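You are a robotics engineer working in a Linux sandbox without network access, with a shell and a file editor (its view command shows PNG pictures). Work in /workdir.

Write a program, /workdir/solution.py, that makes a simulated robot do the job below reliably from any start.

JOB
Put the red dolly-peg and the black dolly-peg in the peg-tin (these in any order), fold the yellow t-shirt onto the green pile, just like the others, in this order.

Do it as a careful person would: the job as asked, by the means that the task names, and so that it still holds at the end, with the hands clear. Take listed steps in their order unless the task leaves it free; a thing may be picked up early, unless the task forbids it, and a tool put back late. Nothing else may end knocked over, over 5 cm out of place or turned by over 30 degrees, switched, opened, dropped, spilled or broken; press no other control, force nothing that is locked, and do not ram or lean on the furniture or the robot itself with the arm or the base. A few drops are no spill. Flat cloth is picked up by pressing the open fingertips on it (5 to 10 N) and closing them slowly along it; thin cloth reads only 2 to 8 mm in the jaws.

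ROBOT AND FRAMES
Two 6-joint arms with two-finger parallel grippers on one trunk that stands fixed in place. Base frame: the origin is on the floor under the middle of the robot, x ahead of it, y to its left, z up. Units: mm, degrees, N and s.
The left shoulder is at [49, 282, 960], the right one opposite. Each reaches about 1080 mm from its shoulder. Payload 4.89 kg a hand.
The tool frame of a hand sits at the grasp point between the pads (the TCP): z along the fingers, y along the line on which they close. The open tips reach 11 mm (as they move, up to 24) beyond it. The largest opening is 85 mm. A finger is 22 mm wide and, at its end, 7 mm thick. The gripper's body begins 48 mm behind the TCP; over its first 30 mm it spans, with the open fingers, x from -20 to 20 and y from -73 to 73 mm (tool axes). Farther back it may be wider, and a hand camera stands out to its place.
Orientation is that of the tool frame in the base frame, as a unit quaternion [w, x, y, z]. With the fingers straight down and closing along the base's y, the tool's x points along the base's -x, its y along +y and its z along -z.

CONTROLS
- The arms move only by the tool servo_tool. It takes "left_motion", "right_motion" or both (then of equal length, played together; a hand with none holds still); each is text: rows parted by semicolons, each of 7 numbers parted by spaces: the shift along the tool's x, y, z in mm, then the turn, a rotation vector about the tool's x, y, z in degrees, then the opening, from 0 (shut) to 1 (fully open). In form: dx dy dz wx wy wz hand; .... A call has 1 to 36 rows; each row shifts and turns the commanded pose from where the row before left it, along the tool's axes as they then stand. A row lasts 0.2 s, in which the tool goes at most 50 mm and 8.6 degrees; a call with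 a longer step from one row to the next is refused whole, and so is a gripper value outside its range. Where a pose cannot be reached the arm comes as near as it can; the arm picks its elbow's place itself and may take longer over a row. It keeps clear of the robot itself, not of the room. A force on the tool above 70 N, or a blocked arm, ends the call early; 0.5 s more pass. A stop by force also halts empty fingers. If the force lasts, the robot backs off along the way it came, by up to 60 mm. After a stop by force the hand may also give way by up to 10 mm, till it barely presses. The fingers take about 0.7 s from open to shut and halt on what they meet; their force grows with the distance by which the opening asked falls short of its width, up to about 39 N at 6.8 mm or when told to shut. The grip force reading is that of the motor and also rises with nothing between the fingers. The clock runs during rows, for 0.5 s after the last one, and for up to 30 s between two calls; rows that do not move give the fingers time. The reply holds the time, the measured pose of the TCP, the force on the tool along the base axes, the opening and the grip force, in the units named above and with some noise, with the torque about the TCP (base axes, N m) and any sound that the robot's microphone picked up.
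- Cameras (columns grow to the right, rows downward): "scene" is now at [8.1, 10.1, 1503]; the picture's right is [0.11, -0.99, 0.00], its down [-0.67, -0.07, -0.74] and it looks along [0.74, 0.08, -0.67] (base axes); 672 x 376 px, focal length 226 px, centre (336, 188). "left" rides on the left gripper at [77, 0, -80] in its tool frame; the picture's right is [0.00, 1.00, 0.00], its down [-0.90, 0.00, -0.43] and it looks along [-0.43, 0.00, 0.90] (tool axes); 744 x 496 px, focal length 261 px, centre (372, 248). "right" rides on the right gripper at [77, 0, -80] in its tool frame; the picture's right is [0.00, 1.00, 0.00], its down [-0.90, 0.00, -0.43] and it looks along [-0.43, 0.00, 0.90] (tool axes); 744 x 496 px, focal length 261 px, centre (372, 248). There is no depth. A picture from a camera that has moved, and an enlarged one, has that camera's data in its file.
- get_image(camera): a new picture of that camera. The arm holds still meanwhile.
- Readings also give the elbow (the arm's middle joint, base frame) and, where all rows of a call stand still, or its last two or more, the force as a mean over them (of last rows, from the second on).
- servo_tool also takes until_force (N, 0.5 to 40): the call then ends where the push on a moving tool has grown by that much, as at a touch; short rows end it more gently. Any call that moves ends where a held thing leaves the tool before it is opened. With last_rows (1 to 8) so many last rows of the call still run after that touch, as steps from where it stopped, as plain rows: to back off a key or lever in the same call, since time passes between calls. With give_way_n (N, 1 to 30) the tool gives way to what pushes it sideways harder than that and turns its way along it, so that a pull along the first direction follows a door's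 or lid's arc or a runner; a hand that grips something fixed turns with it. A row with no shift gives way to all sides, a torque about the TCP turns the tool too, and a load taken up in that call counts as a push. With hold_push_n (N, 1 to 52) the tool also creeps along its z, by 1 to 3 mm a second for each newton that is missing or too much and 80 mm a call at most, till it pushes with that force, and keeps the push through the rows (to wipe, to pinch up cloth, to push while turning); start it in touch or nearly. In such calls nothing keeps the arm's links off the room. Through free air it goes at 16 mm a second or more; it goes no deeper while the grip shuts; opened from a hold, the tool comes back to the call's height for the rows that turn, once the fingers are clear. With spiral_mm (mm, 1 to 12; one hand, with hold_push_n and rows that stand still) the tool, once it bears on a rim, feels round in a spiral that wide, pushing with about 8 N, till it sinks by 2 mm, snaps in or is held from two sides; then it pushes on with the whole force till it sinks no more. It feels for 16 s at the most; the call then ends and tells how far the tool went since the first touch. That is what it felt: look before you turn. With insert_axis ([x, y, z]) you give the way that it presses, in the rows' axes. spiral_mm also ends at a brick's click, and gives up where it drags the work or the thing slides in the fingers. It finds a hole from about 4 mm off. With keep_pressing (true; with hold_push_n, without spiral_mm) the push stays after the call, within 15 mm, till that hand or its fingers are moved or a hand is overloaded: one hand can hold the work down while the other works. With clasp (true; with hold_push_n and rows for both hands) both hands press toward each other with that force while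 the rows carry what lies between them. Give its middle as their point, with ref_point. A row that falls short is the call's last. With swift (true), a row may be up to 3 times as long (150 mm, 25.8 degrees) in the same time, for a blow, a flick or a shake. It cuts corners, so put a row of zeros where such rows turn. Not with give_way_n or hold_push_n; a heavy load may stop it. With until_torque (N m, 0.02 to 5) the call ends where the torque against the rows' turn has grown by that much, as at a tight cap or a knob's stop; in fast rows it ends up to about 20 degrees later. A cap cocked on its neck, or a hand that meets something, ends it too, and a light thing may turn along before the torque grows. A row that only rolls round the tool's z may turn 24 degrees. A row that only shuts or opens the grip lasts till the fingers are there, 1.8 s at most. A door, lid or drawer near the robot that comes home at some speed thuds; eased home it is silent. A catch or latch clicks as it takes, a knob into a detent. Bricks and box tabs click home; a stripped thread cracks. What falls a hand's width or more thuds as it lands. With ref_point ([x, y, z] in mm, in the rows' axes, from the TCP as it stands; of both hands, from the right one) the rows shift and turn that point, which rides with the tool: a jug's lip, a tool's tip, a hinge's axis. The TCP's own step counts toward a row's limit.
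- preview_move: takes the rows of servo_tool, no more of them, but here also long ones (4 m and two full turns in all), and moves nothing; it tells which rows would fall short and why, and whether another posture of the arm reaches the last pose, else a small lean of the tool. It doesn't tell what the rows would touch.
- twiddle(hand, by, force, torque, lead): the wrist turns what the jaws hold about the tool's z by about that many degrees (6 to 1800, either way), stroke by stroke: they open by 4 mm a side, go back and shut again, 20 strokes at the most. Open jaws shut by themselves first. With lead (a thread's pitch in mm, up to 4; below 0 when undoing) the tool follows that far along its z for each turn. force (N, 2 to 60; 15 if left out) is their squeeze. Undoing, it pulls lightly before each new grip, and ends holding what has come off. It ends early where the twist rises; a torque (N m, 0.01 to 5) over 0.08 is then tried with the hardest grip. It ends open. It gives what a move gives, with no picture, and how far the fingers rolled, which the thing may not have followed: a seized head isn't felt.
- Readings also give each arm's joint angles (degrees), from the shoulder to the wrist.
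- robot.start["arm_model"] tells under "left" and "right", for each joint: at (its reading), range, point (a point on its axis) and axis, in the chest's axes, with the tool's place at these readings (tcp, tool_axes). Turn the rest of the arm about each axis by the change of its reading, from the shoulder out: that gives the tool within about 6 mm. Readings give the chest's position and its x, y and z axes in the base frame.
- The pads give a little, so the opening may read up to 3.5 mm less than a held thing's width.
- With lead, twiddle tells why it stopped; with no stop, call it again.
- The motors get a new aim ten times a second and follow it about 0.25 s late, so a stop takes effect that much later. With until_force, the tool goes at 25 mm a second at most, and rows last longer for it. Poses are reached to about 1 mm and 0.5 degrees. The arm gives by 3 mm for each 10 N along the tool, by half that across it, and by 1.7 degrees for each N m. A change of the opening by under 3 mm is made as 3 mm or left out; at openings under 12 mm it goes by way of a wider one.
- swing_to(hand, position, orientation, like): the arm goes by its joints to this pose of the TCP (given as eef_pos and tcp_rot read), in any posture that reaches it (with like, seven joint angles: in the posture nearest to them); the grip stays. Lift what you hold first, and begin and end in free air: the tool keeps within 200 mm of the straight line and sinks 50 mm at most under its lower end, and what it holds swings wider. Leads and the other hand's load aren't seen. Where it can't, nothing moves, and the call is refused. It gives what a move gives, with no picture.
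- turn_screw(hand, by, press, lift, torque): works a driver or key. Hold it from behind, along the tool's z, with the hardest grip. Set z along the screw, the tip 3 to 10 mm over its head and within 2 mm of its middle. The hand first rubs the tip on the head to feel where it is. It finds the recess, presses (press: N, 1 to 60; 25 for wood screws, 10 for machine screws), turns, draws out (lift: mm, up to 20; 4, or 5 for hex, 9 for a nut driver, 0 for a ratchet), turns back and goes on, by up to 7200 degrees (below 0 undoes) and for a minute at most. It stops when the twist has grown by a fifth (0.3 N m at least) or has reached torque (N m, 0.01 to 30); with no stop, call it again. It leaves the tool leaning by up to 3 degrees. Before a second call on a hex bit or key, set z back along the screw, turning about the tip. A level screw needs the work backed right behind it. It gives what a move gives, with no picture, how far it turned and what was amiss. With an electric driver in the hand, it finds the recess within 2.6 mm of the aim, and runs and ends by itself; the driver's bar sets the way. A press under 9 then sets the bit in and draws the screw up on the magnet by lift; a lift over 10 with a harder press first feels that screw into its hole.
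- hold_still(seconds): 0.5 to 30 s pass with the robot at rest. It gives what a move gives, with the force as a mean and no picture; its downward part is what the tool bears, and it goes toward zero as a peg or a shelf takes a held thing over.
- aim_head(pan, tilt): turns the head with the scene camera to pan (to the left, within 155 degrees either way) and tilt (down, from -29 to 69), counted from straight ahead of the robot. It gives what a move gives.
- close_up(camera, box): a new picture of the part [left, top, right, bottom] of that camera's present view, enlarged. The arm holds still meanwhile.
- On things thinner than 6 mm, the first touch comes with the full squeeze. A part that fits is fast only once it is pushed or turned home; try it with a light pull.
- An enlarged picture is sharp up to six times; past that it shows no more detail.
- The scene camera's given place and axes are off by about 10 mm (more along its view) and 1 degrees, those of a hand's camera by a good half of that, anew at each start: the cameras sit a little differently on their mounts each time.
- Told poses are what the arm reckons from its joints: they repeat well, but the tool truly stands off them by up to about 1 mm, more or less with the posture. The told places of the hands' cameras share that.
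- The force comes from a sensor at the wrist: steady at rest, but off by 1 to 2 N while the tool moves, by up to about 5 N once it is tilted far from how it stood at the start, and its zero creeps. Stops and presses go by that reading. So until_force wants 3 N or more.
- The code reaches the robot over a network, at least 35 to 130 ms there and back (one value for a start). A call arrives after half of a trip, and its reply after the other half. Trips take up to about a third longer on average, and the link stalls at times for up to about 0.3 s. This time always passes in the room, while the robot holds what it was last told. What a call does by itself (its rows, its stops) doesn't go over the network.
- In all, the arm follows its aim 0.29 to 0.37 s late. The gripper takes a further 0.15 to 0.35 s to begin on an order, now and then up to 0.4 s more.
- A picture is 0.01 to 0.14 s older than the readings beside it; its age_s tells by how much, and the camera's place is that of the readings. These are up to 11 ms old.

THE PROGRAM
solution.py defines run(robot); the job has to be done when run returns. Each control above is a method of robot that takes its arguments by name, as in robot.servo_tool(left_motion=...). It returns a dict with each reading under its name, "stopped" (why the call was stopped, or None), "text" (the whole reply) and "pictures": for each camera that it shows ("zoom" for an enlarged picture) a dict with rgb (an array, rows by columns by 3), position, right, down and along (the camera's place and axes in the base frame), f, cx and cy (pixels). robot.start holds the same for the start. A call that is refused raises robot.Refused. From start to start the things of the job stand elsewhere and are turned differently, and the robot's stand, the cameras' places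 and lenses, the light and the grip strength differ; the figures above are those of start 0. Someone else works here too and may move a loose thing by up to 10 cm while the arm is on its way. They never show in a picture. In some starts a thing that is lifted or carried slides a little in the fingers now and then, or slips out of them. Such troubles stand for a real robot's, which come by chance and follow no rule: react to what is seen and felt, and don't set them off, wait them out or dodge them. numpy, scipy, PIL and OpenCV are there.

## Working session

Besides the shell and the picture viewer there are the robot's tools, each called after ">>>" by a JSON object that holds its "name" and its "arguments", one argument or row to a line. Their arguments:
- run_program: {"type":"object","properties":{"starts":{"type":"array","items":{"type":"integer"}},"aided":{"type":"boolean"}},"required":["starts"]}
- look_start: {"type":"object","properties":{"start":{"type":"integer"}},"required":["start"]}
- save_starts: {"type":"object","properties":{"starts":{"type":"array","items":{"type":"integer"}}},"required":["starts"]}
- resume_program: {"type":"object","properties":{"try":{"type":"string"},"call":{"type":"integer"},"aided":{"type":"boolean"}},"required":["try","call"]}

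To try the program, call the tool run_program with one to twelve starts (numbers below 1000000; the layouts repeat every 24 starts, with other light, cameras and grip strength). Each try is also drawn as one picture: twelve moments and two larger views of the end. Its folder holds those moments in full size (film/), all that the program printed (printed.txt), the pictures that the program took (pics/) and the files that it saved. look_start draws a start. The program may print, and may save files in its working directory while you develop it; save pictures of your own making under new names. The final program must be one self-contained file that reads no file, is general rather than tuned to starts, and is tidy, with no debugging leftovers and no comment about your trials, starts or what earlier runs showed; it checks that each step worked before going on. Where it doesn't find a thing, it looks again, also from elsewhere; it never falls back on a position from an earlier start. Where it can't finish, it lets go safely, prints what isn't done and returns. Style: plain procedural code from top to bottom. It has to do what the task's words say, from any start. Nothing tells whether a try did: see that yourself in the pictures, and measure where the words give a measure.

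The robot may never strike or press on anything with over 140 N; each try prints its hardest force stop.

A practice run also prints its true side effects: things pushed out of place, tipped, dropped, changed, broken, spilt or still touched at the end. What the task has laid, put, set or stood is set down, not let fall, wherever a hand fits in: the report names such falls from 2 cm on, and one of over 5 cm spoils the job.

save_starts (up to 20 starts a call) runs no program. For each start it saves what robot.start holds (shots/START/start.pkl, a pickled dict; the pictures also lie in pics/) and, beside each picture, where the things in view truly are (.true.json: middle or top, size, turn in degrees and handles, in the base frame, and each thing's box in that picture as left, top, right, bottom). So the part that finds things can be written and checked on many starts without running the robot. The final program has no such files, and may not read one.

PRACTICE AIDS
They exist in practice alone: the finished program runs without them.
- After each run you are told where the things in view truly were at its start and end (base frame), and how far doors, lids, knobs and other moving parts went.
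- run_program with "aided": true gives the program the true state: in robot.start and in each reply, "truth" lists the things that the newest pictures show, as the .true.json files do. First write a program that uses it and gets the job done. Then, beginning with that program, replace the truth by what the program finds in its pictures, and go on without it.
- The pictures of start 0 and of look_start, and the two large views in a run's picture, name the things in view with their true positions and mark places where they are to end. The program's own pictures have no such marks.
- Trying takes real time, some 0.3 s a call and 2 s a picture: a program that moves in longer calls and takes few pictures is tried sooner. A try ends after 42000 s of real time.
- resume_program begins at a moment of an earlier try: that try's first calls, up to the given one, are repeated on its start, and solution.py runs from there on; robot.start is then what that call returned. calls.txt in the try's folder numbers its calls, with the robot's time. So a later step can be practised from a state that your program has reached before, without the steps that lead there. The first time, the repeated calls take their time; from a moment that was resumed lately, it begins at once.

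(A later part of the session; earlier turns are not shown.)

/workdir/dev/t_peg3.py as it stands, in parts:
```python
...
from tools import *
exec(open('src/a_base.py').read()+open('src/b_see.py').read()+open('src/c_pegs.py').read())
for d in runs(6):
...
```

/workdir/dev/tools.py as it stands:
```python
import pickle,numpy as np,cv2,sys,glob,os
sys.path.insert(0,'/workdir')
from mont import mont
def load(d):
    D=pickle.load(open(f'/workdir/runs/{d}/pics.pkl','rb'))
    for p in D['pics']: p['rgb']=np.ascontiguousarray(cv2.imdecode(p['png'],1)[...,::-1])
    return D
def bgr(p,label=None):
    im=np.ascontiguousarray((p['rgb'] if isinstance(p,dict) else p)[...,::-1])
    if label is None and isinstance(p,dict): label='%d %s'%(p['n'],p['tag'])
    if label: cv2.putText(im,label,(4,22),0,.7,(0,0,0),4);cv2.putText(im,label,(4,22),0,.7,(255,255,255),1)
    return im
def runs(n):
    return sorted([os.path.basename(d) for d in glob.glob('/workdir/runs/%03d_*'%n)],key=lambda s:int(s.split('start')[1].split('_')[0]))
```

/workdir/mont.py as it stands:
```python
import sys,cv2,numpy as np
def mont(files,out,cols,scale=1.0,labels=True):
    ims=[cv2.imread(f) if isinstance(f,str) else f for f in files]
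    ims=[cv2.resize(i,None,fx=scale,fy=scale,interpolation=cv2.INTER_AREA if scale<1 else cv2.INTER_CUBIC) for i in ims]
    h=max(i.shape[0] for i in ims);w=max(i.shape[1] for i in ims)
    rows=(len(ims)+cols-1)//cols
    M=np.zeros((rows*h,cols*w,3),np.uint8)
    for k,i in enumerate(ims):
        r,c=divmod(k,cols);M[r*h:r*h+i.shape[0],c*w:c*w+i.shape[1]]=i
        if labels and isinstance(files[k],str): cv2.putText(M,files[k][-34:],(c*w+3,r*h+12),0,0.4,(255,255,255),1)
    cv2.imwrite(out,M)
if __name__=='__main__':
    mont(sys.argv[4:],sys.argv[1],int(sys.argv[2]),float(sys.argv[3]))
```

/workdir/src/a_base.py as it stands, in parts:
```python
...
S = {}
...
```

```bash
cd /workdir; for s in 0 12 20; do echo "--- $s"; sed -n '/== heap/,$p' runs/007_start$s/log.txt | cut -c1-250 | grep -v '^ *File\|^    \|Traceback\|^$' | sed "s/'centre.*'own_corners'//"; grep "left over" runs/007_start$s/log.txt | sed 's/.*left over//'; done
```

```text
--- 0
   == heap
#59 close_up scene {: [[850, 312, 741], [835, 377, 741], [825, 418, 745], [876, 233, 741]], 'lies_open': 0.24, 'neck': [869, 433, 741]}
   == pinch0
#60 t=87.8 real 9 rows 10 {'swift': True} l [884.0, 226.9, 868.5] F[0.0, 0.3, 0.6] w85.1 g0 
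#61 get_image left {: [[850, 312, 741], [835, 377, 741], [825, 418, 745], [876, 233, 741]], 'lies_open': 0.24, 'neck': [869, 433, 741]}
   tip [884.4, 227.0] -> [880.0, 217.1]
#62 t=89.8 real 26 rows 6  l [880.2, 217.7, 772.1] F[-0.5, 0.1, 1.5] w30.0 g0 
#63 t=97.7 real 434 rows 10  l [880.4, 217.5, 767.9] F[-2.4, -0.8, 9.1] w7.3 g9 
#64 get_image left {: [[850, 312, 741], [835, 377, 741], [825, 417, 746], [882, 235, 741]], 'lies_open': 0.24, 'neck': [869, 433, 741]}
   == hang0
#65 t=101.2 real 148 rows 14 {'swift': True} l [725.3, -136.3, 1391.4] F[1.4, -1.3, -0.7] w5.9 g4 
#66 t=102.3 real 33 rows 0 {'seconds': 0.5} l [725.0, -136.0, 1391.6] F[1.7, -0.7, -0.3] w5.9 g5 r [540.7, -609.2, 1130.5] F[-0.4, 0.1, 0.3] w85.1 g0 
#67 close_up scene {: [[801, -124, 1095], [658, -192, 935], [683, -109, 929], [744, -144, 1362]], 'lies_open': 0.12, 'neck': [788, -100, 1148]}
   hang 512.5 None
   == lay0
#68 t=106.9 real 237 rows 19  l [737.5, 336.1, 782.4] F[-0.7, -1.0, 1.8] w5.9 g5 
#69 close_up scene {: [[767, 156, 742], [671, -70, 760], [687, -38, 742], [744, 347, 748]], 'lies_open': 0.34, 'neck': [711, 172, 742]}
   laid [689.8, -67.4] [685.8, -48.7] 387.9
#70 t=108.8 real 200 rows 3  l [737.5, 335.9, 782.5] F[-0.3, -0.2, 1.4] w33.9 g0 
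#71 t=109.9 real 114 rows 2  l [737.5, 335.6, 852.0] F[-0.6, -0.9, 0.0] w33.9 g0 
   == pinch1
#72 t=112.1 real 16 rows 7 {'swift': True} l [686.0, -48.8, 868.8] F[0.1, -0.3, 0.9] w85.1 g0 
#73 get_image left {: [[766, 158, 742], [672, -70, 758], [687, -38, 742], [752, 344, 741]], 'lies_open': 0.35, 'neck': [710, 172, 742]}
   tip [685.8, -48.7] -> [673.2, -56.7]
#74 t=114.1 real 65 rows 6  l [673.8, -55.9, 771.7] F[-0.4, 0.4, 1.5] w30.5 g0 
#75 t=118.2 real 373 rows 10  l [675.0, -56.8, 766.7] F[1.0, -0.4, 5.0] w3.1 g39 
#76 get_image left {: [[767, 158, 742], [674, -69, 742], [683, -32, 741], [752, 344, 741]], 'lies_open': 0.35, 'neck': [710, 172, 742]}
   == hang1
#77 t=121.4 real 289 rows 12 {'swift': True} l [725.6, -135.3, 1391.6] F[1.8, -1.8, -0.5] w3.1 g39 
#78 t=122.4 real 68 rows 0 {'seconds': 0.5} l [725.5, -135.3, 1391.2] F[1.5, -1.8, -0.4] w3.1 g39 r [541.0, -609.2, 1130.4] F[0.3, -0.1, 0.9] w85.1 g0 
#79 close_up scene {: [[829, -170, 1102], [745, -158, 1387], [749, -156, 1358], [688, -114, 897]], 'lies_open': 0.11, 'neck': [774, -174, 1097]}
   hang 534.5 None
   == lay1
#80 t=127.2 real 470 rows 20  l [737.2, 358.3, 782.4] F[-1.0, -1.8, 1.6] w3.1 g38 
TimeoutError: dev time limit
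 [] {'opening': 30.0, 'push': False, 'closing_rows': 5}
--- 12
   == heap
#72 close_up scene {: [[886, 292, 741], [857, 352, 741], [838, 390, 745], [929, 222, 741]], 'lies_open': 0.24, 'neck': [878, 415, 741]}
   == pinch0
#73 t=107.9 real 10 rows 8 {'swift': True} l [856.0, 416.1, 871.0] F[-0.3, 0.1, 0.0] w85.1 g0 
#74 get_image left {: [[886, 292, 741], [857, 352, 741], [838, 390, 745], [929, 222, 741]], 'lies_open': 0.24, 'neck': [878, 415, 741]}
   tip [856.4, 415.1] -> [853.6, 415.0]
#75 t=110.7 real 66 rows 6  l [853.9, 414.8, 768.5] F[-0.5, 0.0, 0.3] w59.9 g0 
#76 t=115.4 real 240 rows 11 {'hold_push_n': 7.0} l [854.7, 415.0, 766.8] F[0.6, -0.2, 7.6] w4.3 g33 
#77 get_image left {: [[886, 292, 741], [856, 352, 741], [837, 390, 745], [929, 222, 741]], 'lies_open': 0.23, 'neck': [856, 417, 740]}
   == hang0
#78 t=119.5 real 161 rows 17 {'swift': True} l [728.5, -178.8, 1385.6] F[2.0, -1.6, 0.4] w4.0 g34 
#79 t=120.6 real 37 rows 0 {'seconds': 0.5} l [728.4, -178.3, 1385.8] F[2.0, -1.6, 0.7] w4.0 g34 r [540.1, -609.3, 1131.5] F[1.0, -0.3, 0.7] w85.1 g0 
#80 close_up scene {: [[702, -194, 953], [750, -160, 989], [782, -142, 1198], [770, -248, 1125]], 'lies_open': 0.1, 'neck': [745, -194, 1373]}
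   hang 462.4 None
   == lay0
#81 t=126.0 real 262 rows 19  l [737.5, 241.7, 778.5] F[0.0, -0.4, 1.3] w4.0 g34 
#82 close_up scene {: [[677, -97, 749], [732, -37, 749], [803, 135, 765], [743, 29, 781]], 'lies_open': 0.28, 'neck': [736, 243, 752]}
   laid [691.0, -99.7] [687.4, -80.8] 327.3
#83 t=127.9 real 178 rows 3  l [737.4, 242.7, 778.6] F[0.0, 0.6, 0.0] w34.0 g0 
#84 t=129.1 real 117 rows 2  l [738.3, 242.2, 848.7] F[-0.2, 0.0, -0.4] w34.0 g0 
   == pinch1
#85 t=131.8 real 28 rows 6 {'swift': True} l [684.6, -80.7, 865.2] F[-0.3, 0.3, -0.5] w84.8 g0 
#86 get_image left {: [[677, -98, 749], [732, -38, 749], [806, 135, 758], [744, 28, 780]], 'lies_open': 0.29, 'neck': [743, 251, 761]}
   tip [687.4, -80.8] -> [682.0, -86.5]
#87 t=133.8 real 42 rows 6  l [679.3, -86.3, 763.7] F[-0.2, 0.4, 0.0] w59.9 g0 
#88 t=142.5 real 731 rows 11 {'hold_push_n': 7.0} l [680.9, -86.4, 764.1] F[2.4, 1.5, 6.6] w4.0 g12 
#89 get_image left {: [[680, -97, 753], [731, -38, 748], [806, 135, 758], [744, 28, 780]], 'lies_open': 0.28, 'neck': [743, 251, 761]}
   == hang1
#90 t=145.6 real 280 rows 12 {'swift': True} l [727.9, -180.4, 1384.0] F[1.9, -2.0, 0.9] w4.0 g12 
#91 t=146.7 real 87 rows 0 {'seconds': 0.5} l [727.8, -180.4, 1384.2] F[1.7, -2.0, 0.7] w4.0 g12 r [540.3, -609.6, 1131.5] F[0.9, -0.2, -0.7] w85.1 g0 
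TimeoutError: dev time limit
 [] {'opening': 60.0, 'push': True, 'closing_rows': 5}
--- 20
   == heap
#59 close_up scene {: [[804, 458, 741], [753, 500, 741], [719, 526, 745], [873, 412, 741]], 'lies_open': 0.24, 'neck': [745, 566, 741]}
   == pinch0
#60 t=96.5 real 8 rows 8 {'swift': True} l [833.7, 386.9, 867.8] F[0.2, 0.3, 0.4] w85.3 g0 
#61 get_image left {: [[804, 458, 741], [753, 500, 741], [719, 526, 745], [873, 412, 741]], 'lies_open': 0.24, 'neck': [745, 566, 741]}
   tip [834.9, 387.0] -> [820.8, 384.8]
#62 t=98.5 real 54 rows 6  l [820.1, 385.5, 769.1] F[0.2, 0.0, 4.7] w60.8 g0 
#63 t=107.8 real 573 rows 13  l [820.5, 385.2, 770.5] F[-3.1, -0.1, 12.9] w8.4 g10 
#64 get_image left {: [[809, 461, 741], [755, 496, 741], [720, 516, 747], [873, 409, 741]], 'lies_open': 0.22, 'neck': [739, 560, 742]}
   == hang0
#65 t=111.4 real 198 rows 14 {'swift': True} l [728.3, 37.4, 1395.7] F[1.7, 0.5, 0.4] w7.3 g6 
#66 t=112.5 real 76 rows 0 {'seconds': 0.5} l [728.1, 37.4, 1395.8] F[1.9, 0.4, -0.1] w7.3 g5 r [538.7, -610.0, 1129.3] F[0.0, -0.5, -0.2] w85.3 g0 
#67 close_up scene {: [[708, 28, 1272], [755, 48, 1095], [750, 4, 1043], [682, 23, 1264]], 'lies_open': 0.12, 'neck': [777, 22, 1185]}
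   hang 334.2 None
   == lay0
#68 t=117.0 real 484 rows 18  l [739.4, 334.9, 782.5] F[-0.3, -1.2, 0.8] w7.3 g5 
#69 close_up scene {: [[711, 233, 741], [749, 121, 741], [728, 11, 741], [688, 250, 741]], 'lies_open': 0.29, 'neck': [795, 115, 769]}
   laid [730.0, -1.6] [737.6, 17.0] 317.5
#70 t=119.0 real 158 rows 3  l [739.4, 334.8, 782.5] F[-0.5, -0.7, 0.0] w34.0 g0 
#71 t=120.1 real 72 rows 2  l [739.2, 334.9, 852.5] F[-0.7, 0.0, -0.8] w34.0 g0 
   == pinch1
#72 t=122.8 real 29 rows 6 {'swift': True} l [737.3, 18.2, 869.2] F[-0.6, -0.1, 0.9] w85.3 g0 
#73 get_image left {: [[711, 233, 741], [749, 121, 741], [728, 11, 741], [688, 250, 741]], 'lies_open': 0.3, 'neck': [796, 114, 767]}
   tip [737.6, 17.0] -> [734.2, 13.0]
#74 t=126.3 real 169 rows 6  l [733.1, 13.8, 766.8] F[0.0, 0.0, 0.6] w59.7 g0 
#75 t=140.1 real 876 rows 13  l [733.5, 13.6, 766.0] F[1.1, 0.3, 4.5] w7.3 g4 
TimeoutError: dev time limit
 [] {'opening': 60.0, 'push': False, 'closing_rows': 8}
```

```bash
cd /workdir; cat > dev/t7.py <<'E'
import sys; sys.path.insert(0,'dev')
from tools import *
ims=[]
for r in runs(7):
    D=load(r)
    for p in D['pics']:
        if p['tag'].startswith('hang') :
            t=[t for t in p['truth'] if 'yellow' in t['name']][0]
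            z=p['reply']['left_eef_pos'][2]-12
            print(r,p['tag'],[int(z-c[2]) for c in t['own_corners']+[t['neck']]],p['reply']['left_grip_width'],p['reply']['left_finger_force'])
            ims.append(bgr(p,r[9:]+p['tag'])[:,330:600] if 0 else bgr(p,r[9:]+' '+p['tag']))
print(len(ims), ims[0].shape)
mont(ims[:12],'v/a.png',3,0.9)
E
python3 dev/t7.py; for r in runs/007*; do echo $r $(grep "left over" $r/log.txt | sed 's/.*left over//' | tr -d "'") $(sed -n '/== heap/,$p' $r/log.txt | grep -E "rows (10|11|13|14) .* w[0-9]\.[0-9] " | grep -v swift | sed -E 's/.*real ([0-9]+).*F(\[[^]]*\]) (w[^ ]*) (g[^ ]*).*/\1s \2 \3 \4;/'); done
```

```text
007_start0 hang0 [284, 444, 450, 17, 231] 5.9 4.9
007_start0 hang1 [277, -7, 21, 482, 282] 3.1 38.9
007_start1 hang0 [380, 374, 203, 202, -20] 4.0 25.2
007_start1 hang1 [-1, 7, 357, 350, 393] 6.3 20.0
007_start3 hang0 [124, 286, 334, 29, 180] 7.2 11.0
007_start3 hang1 [460, 293, 39, 373, 124] 4.1 21.0
007_start5 hang0 [425, 396, 171, 260, 7] 3.1 39.0
007_start9 hang0 [275, 439, 446, 11, 228] 6.0 13.6
007_start9 hang1 [250, -20, -4, 470, 254] 3.9 22.0
007_start12 hang0 [420, 384, 175, 248, 0] 4.0 33.8
007_start13 hang0 [280, 442, 449, 16, 230] 4.8 24.8
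007_start13 hang1 [232, -23, 332, 459, 429] 1.9 34.7
007_start19 hang0 [423, 388, 182, 267, 19] 5.2 5.5
007_start20 hang0 [111, 288, 340, 119, 198] 7.3 4.9
007_start21 hang0 [445, 425, 205, 269, 16] 2.4 22.9
007_start21 hang1 [197, 16, 356, 302, 394] 3.9 15.4
007_start22 hang0 [253, 402, 396, -1, 171] 6.5 8.1
007_start23 hang0 [409, 381, 178, 252, 4] 5.9 6.0
18 (376, 672, 3)
runs/007_start0 [] {opening: 30.0, push: False, closing_rows: 5} 434s [-2.4, -0.8, 9.1] w7.3 g9; 373s [1.0, -0.4, 5.0] w3.1 g39;
runs/007_start1 [] {opening: 45.0, push: False, closing_rows: 5} 213s [-0.4, -0.4, 7.9] w5.9 g15; 420s [-0.3, 1.2, 5.9] w6.9 g21;
runs/007_start12 [] {opening: 60.0, push: True, closing_rows: 5} 240s [0.6, -0.2, 7.6] w4.3 g33; 731s [2.4, 1.5, 6.6] w4.0 g12;
runs/007_start13 [] {opening: 30.0, push: False, closing_rows: 8} 222s [-0.8, -0.1, 4.7] w5.2 g26; 598s [-0.1, -0.1, 4.1] w2.2 g34;
runs/007_start19 [] {opening: 45.0, push: False, closing_rows: 8} 471s [0.8, -0.1, 3.6] w5.2 g6; 353s [0.0, 0.0, 2.7] w3.7 g32;
runs/007_start20 [] {opening: 60.0, push: False, closing_rows: 8} 573s [-3.1, -0.1, 12.9] w8.4 g10; 876s [1.1, 0.3, 4.5] w7.3 g4;
runs/007_start21 [] {opening: 30.0, push: True, closing_rows: 8} 204s [-2.2, -0.3, 8.6] w2.4 g23; 434s [0.8, 0.2, 7.7] w3.9 g16;
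runs/007_start22 [] {opening: 45.0, push: True, closing_rows: 8} 529s [-2.5, 0.8, 7.6] w6.8 g10; 788s [0.1, 0.3, 7.2] w3.6 g41;
runs/007_start23 [] {opening: 60.0, push: True, closing_rows: 8} 539s [1.8, 0.4, 7.1] w6.6 g8; 478s [1.3, 1.0, 6.4] w4.3 g24;
runs/007_start3 [] {opening: 60.0, push: False, closing_rows: 5} 279s [-0.5, -0.2, 11.6] w8.4 g14; 261s [0.0, -0.5, 1.6] w4.1 g21;
runs/007_start5 [] {opening: 30.0, push: True, closing_rows: 5} 176s [0.6, -0.8, 6.4] w3.6 g38; 838s [0.7, 0.6, 7.5] w2.5 g18;
runs/007_start9 [] {opening: 45.0, push: True, closing_rows: 5} 240s [-2.1, 0.1, 7.1] w6.4 g15; 385s [1.4, -1.3, 7.2] w4.8 g22;
```

View /workdir/v/a.png

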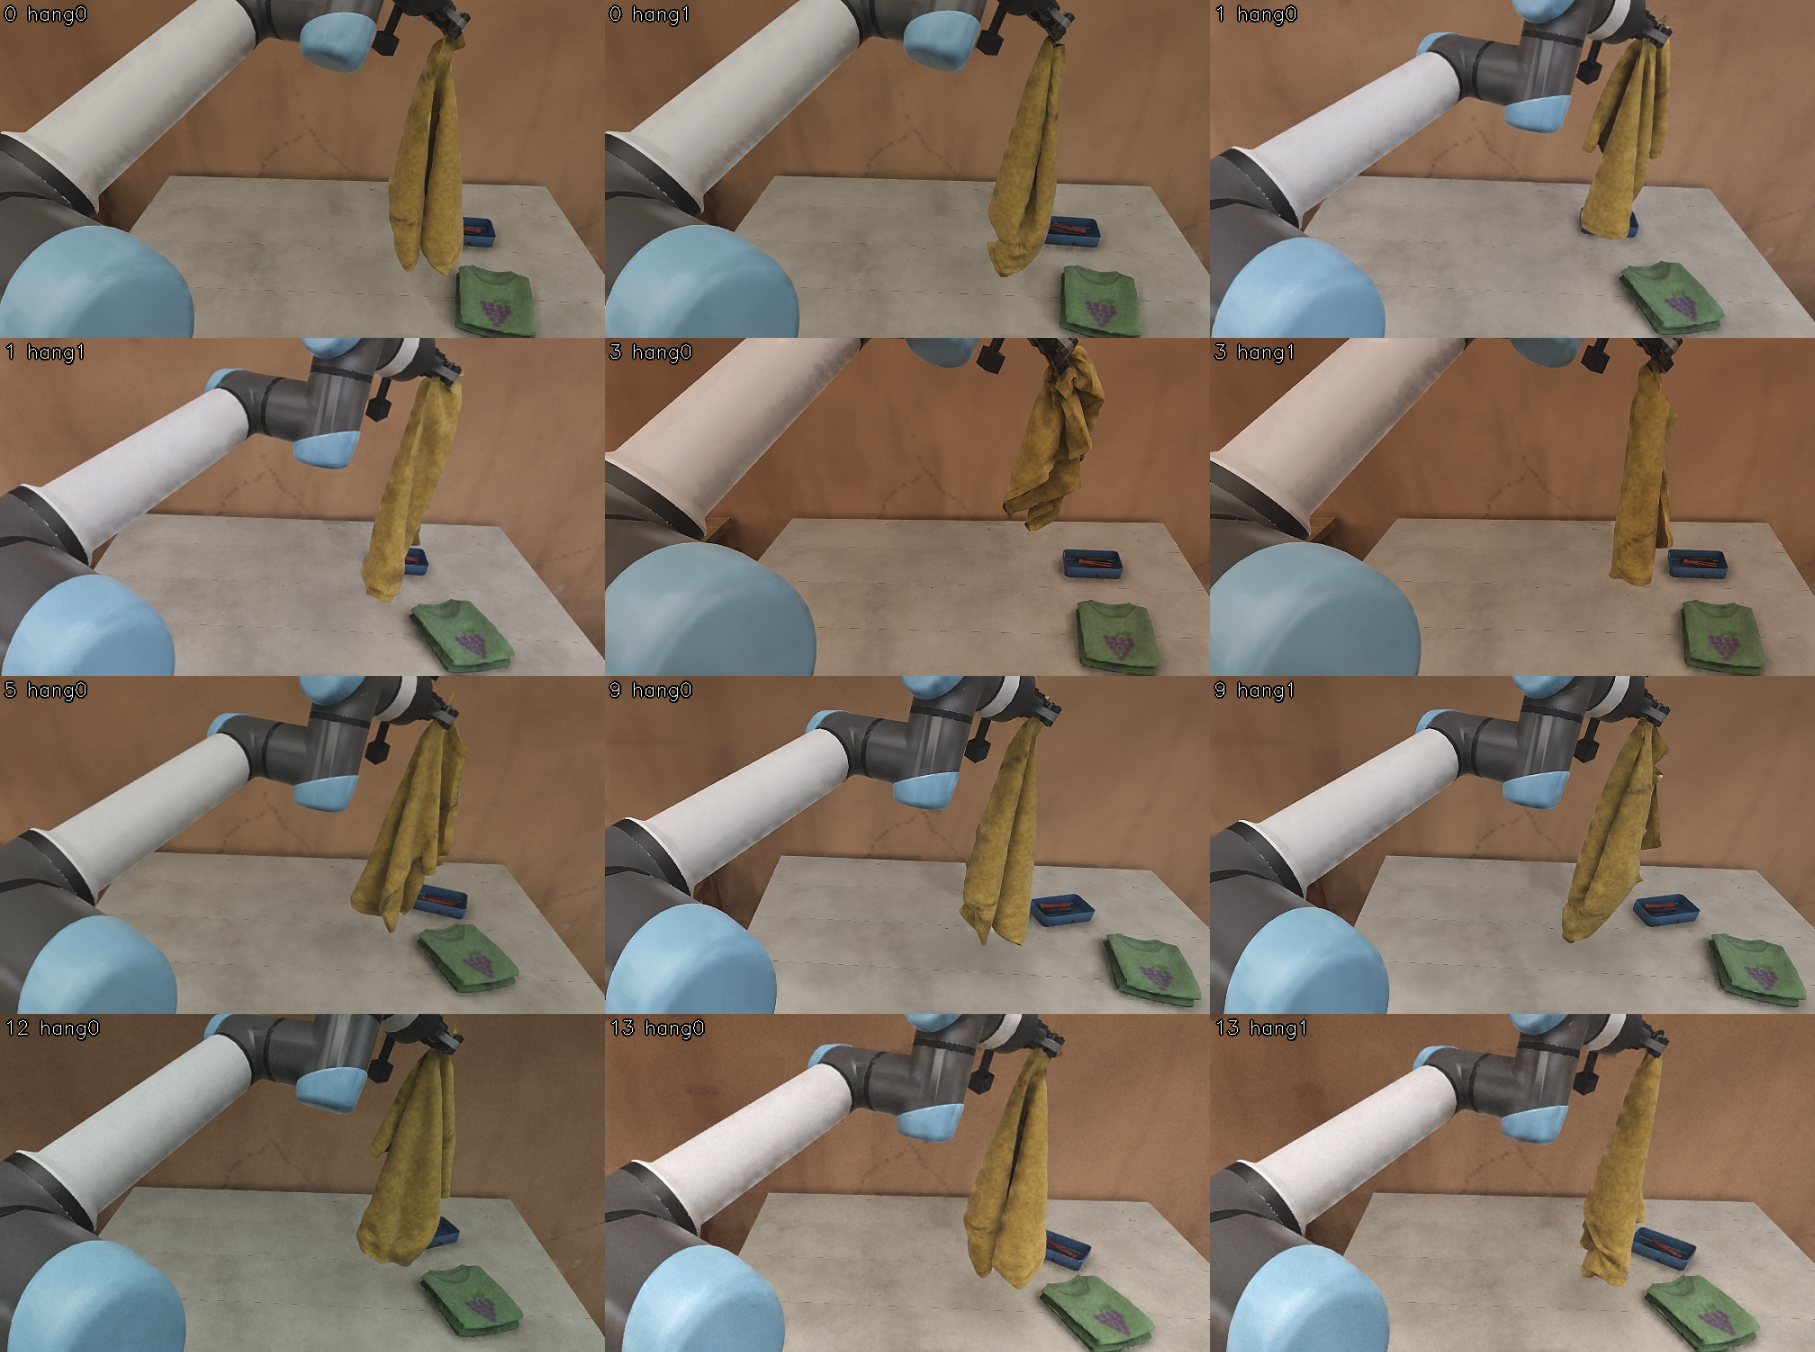

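```bash
cd /workdir; cat > dev/t7b.py <<'E'
import sys; sys.path.insert(0,'dev')
from tools import *
G={}; exec(open('src/a_base.py').read()+open('src/b_see.py').read(),G); S=G['S']
def marks(p,im):
    S['mount']=p['mount']
    t=[t for t in p['truth'] if 'yellow' in t['name']]
    if t:
        t=t[0]
        for n,c in zip(('H1','H2','S1','S2','N'),t['own_corners']+[t['neck']]):
            u=G['project'](p,np.array(c)).astype(int); cv2.circle(im,tuple(u),3,(0,0,255),-1); cv2.putText(im,n,tuple(u+4),0,.45,(255,0,0),1)
    return im
if __name__=='__main__':
  ims=[]
  for r in runs(7):
    D=load(r)
    for p in D['pics']:
        if p['tag']=='pinch1' and p['camera']=='left':
            ims.append(marks(p,bgr(p,r[9:]+' '+p['tag']))[:360,100:644]); break
  mont(ims[:12],'v/a.png',3,1.0)
E
python3 dev/t7b.py
```

```text
(no output)
```

View /workdir/v/a.png

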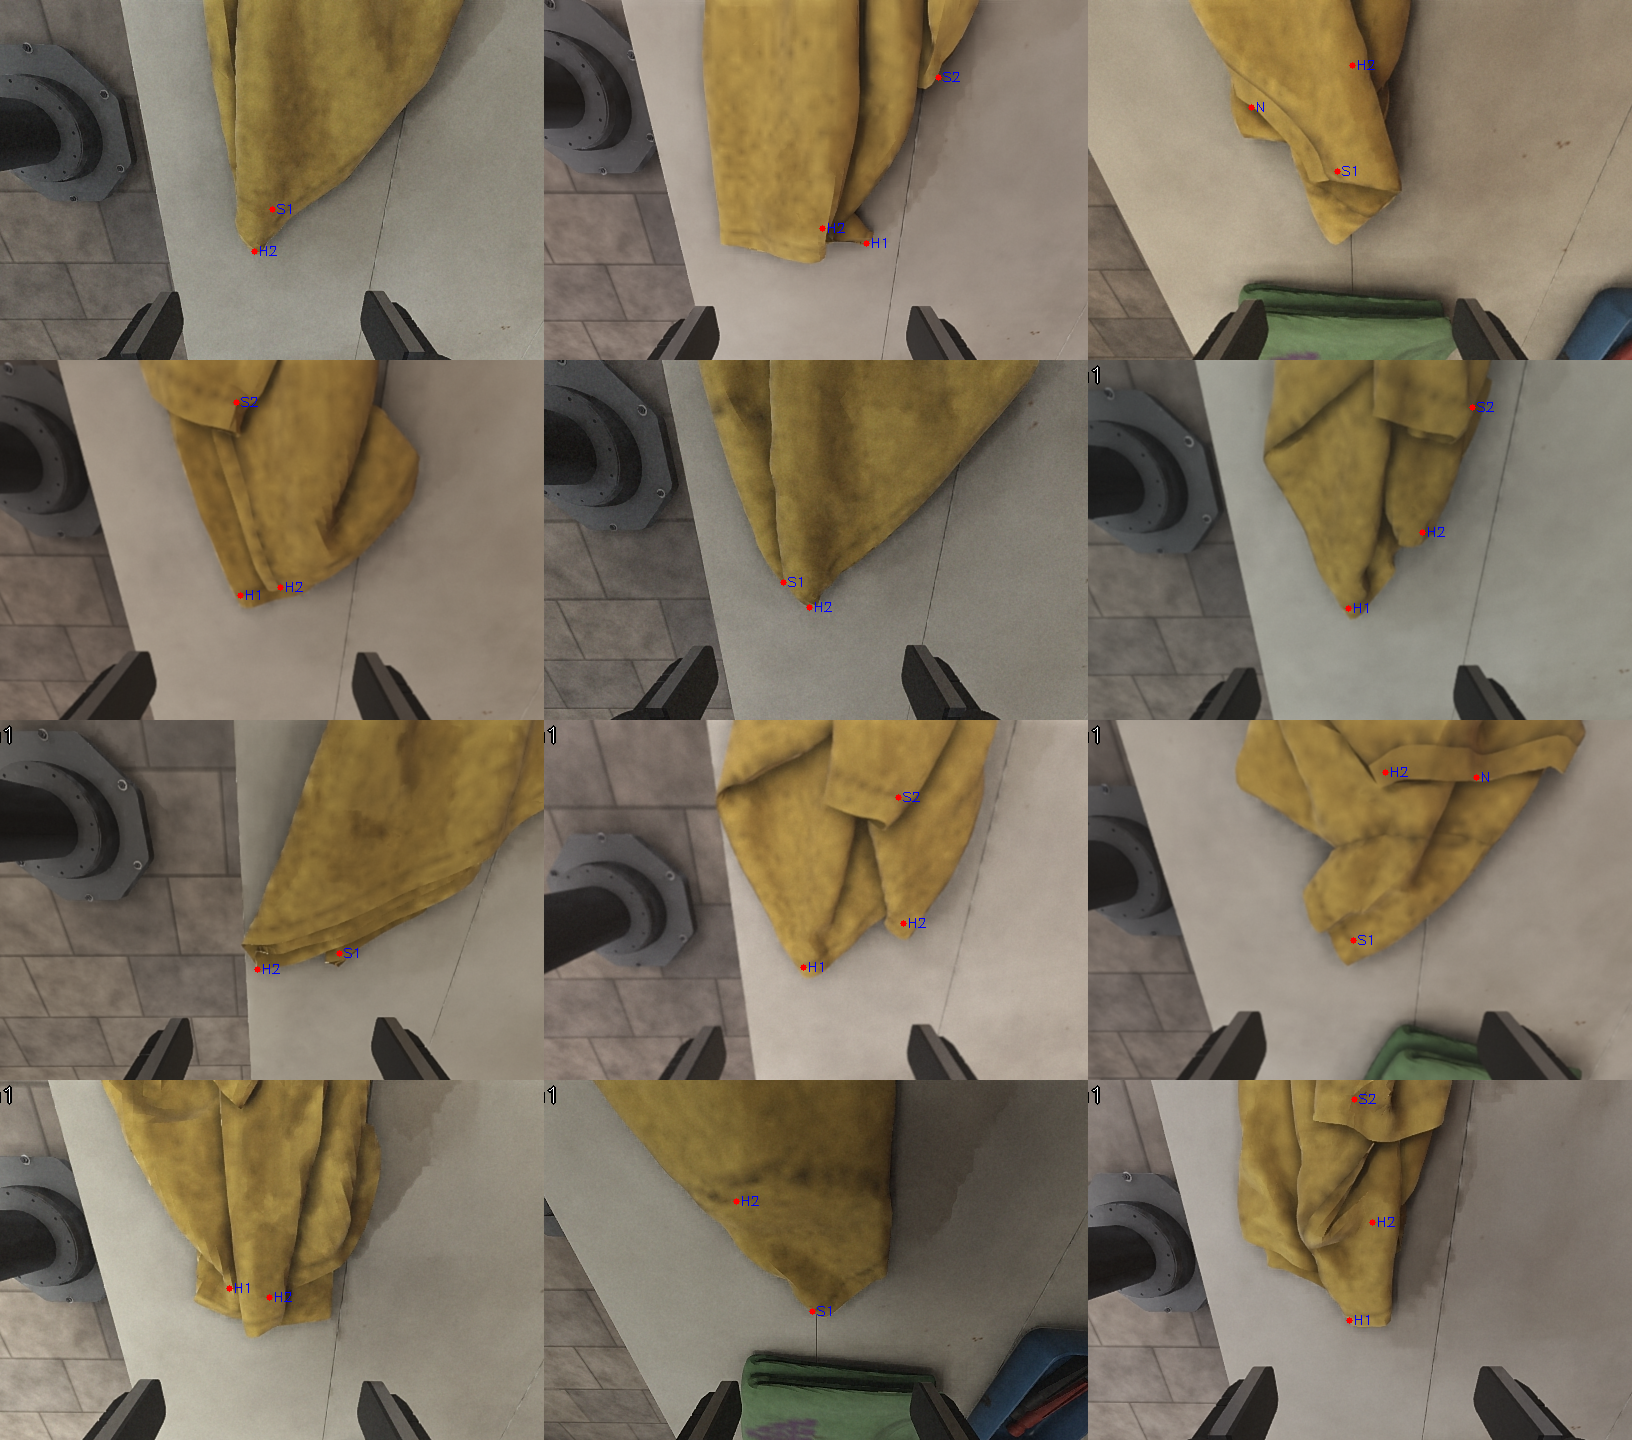

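```bash
cd /workdir; cat > dev/t7c.py <<'E'
import sys; sys.path.insert(0,'dev')
from t7b import *
ims=[]
for r in runs(7):
    D=load(r)
    for p in D['pics']:
        if p['tag'].startswith('lay') and p['camera']=='scene':
            im=marks(p,bgr(p,''))
            t=[t for t in p['truth'] if 'yellow' in t['name']][0]
            u=G['project'](p,np.array(t['centre'])).astype(int)
            x=int(np.clip(u[0]-140,0,672-280)); y=int(np.clip(u[1]-75,0,376-150))
            im=cv2.resize(im[y:y+150,x:x+280],None,fx=1.7,fy=1.7,interpolation=cv2.INTER_CUBIC)
            cv2.putText(im,r[9:]+p['tag'],(3,18),0,.6,(255,255,255),1)
            ims.append(im)
mont(ims,'v/a.png',3,1.0)
E
python3 dev/t7c.py
```

```text
(no output)
```

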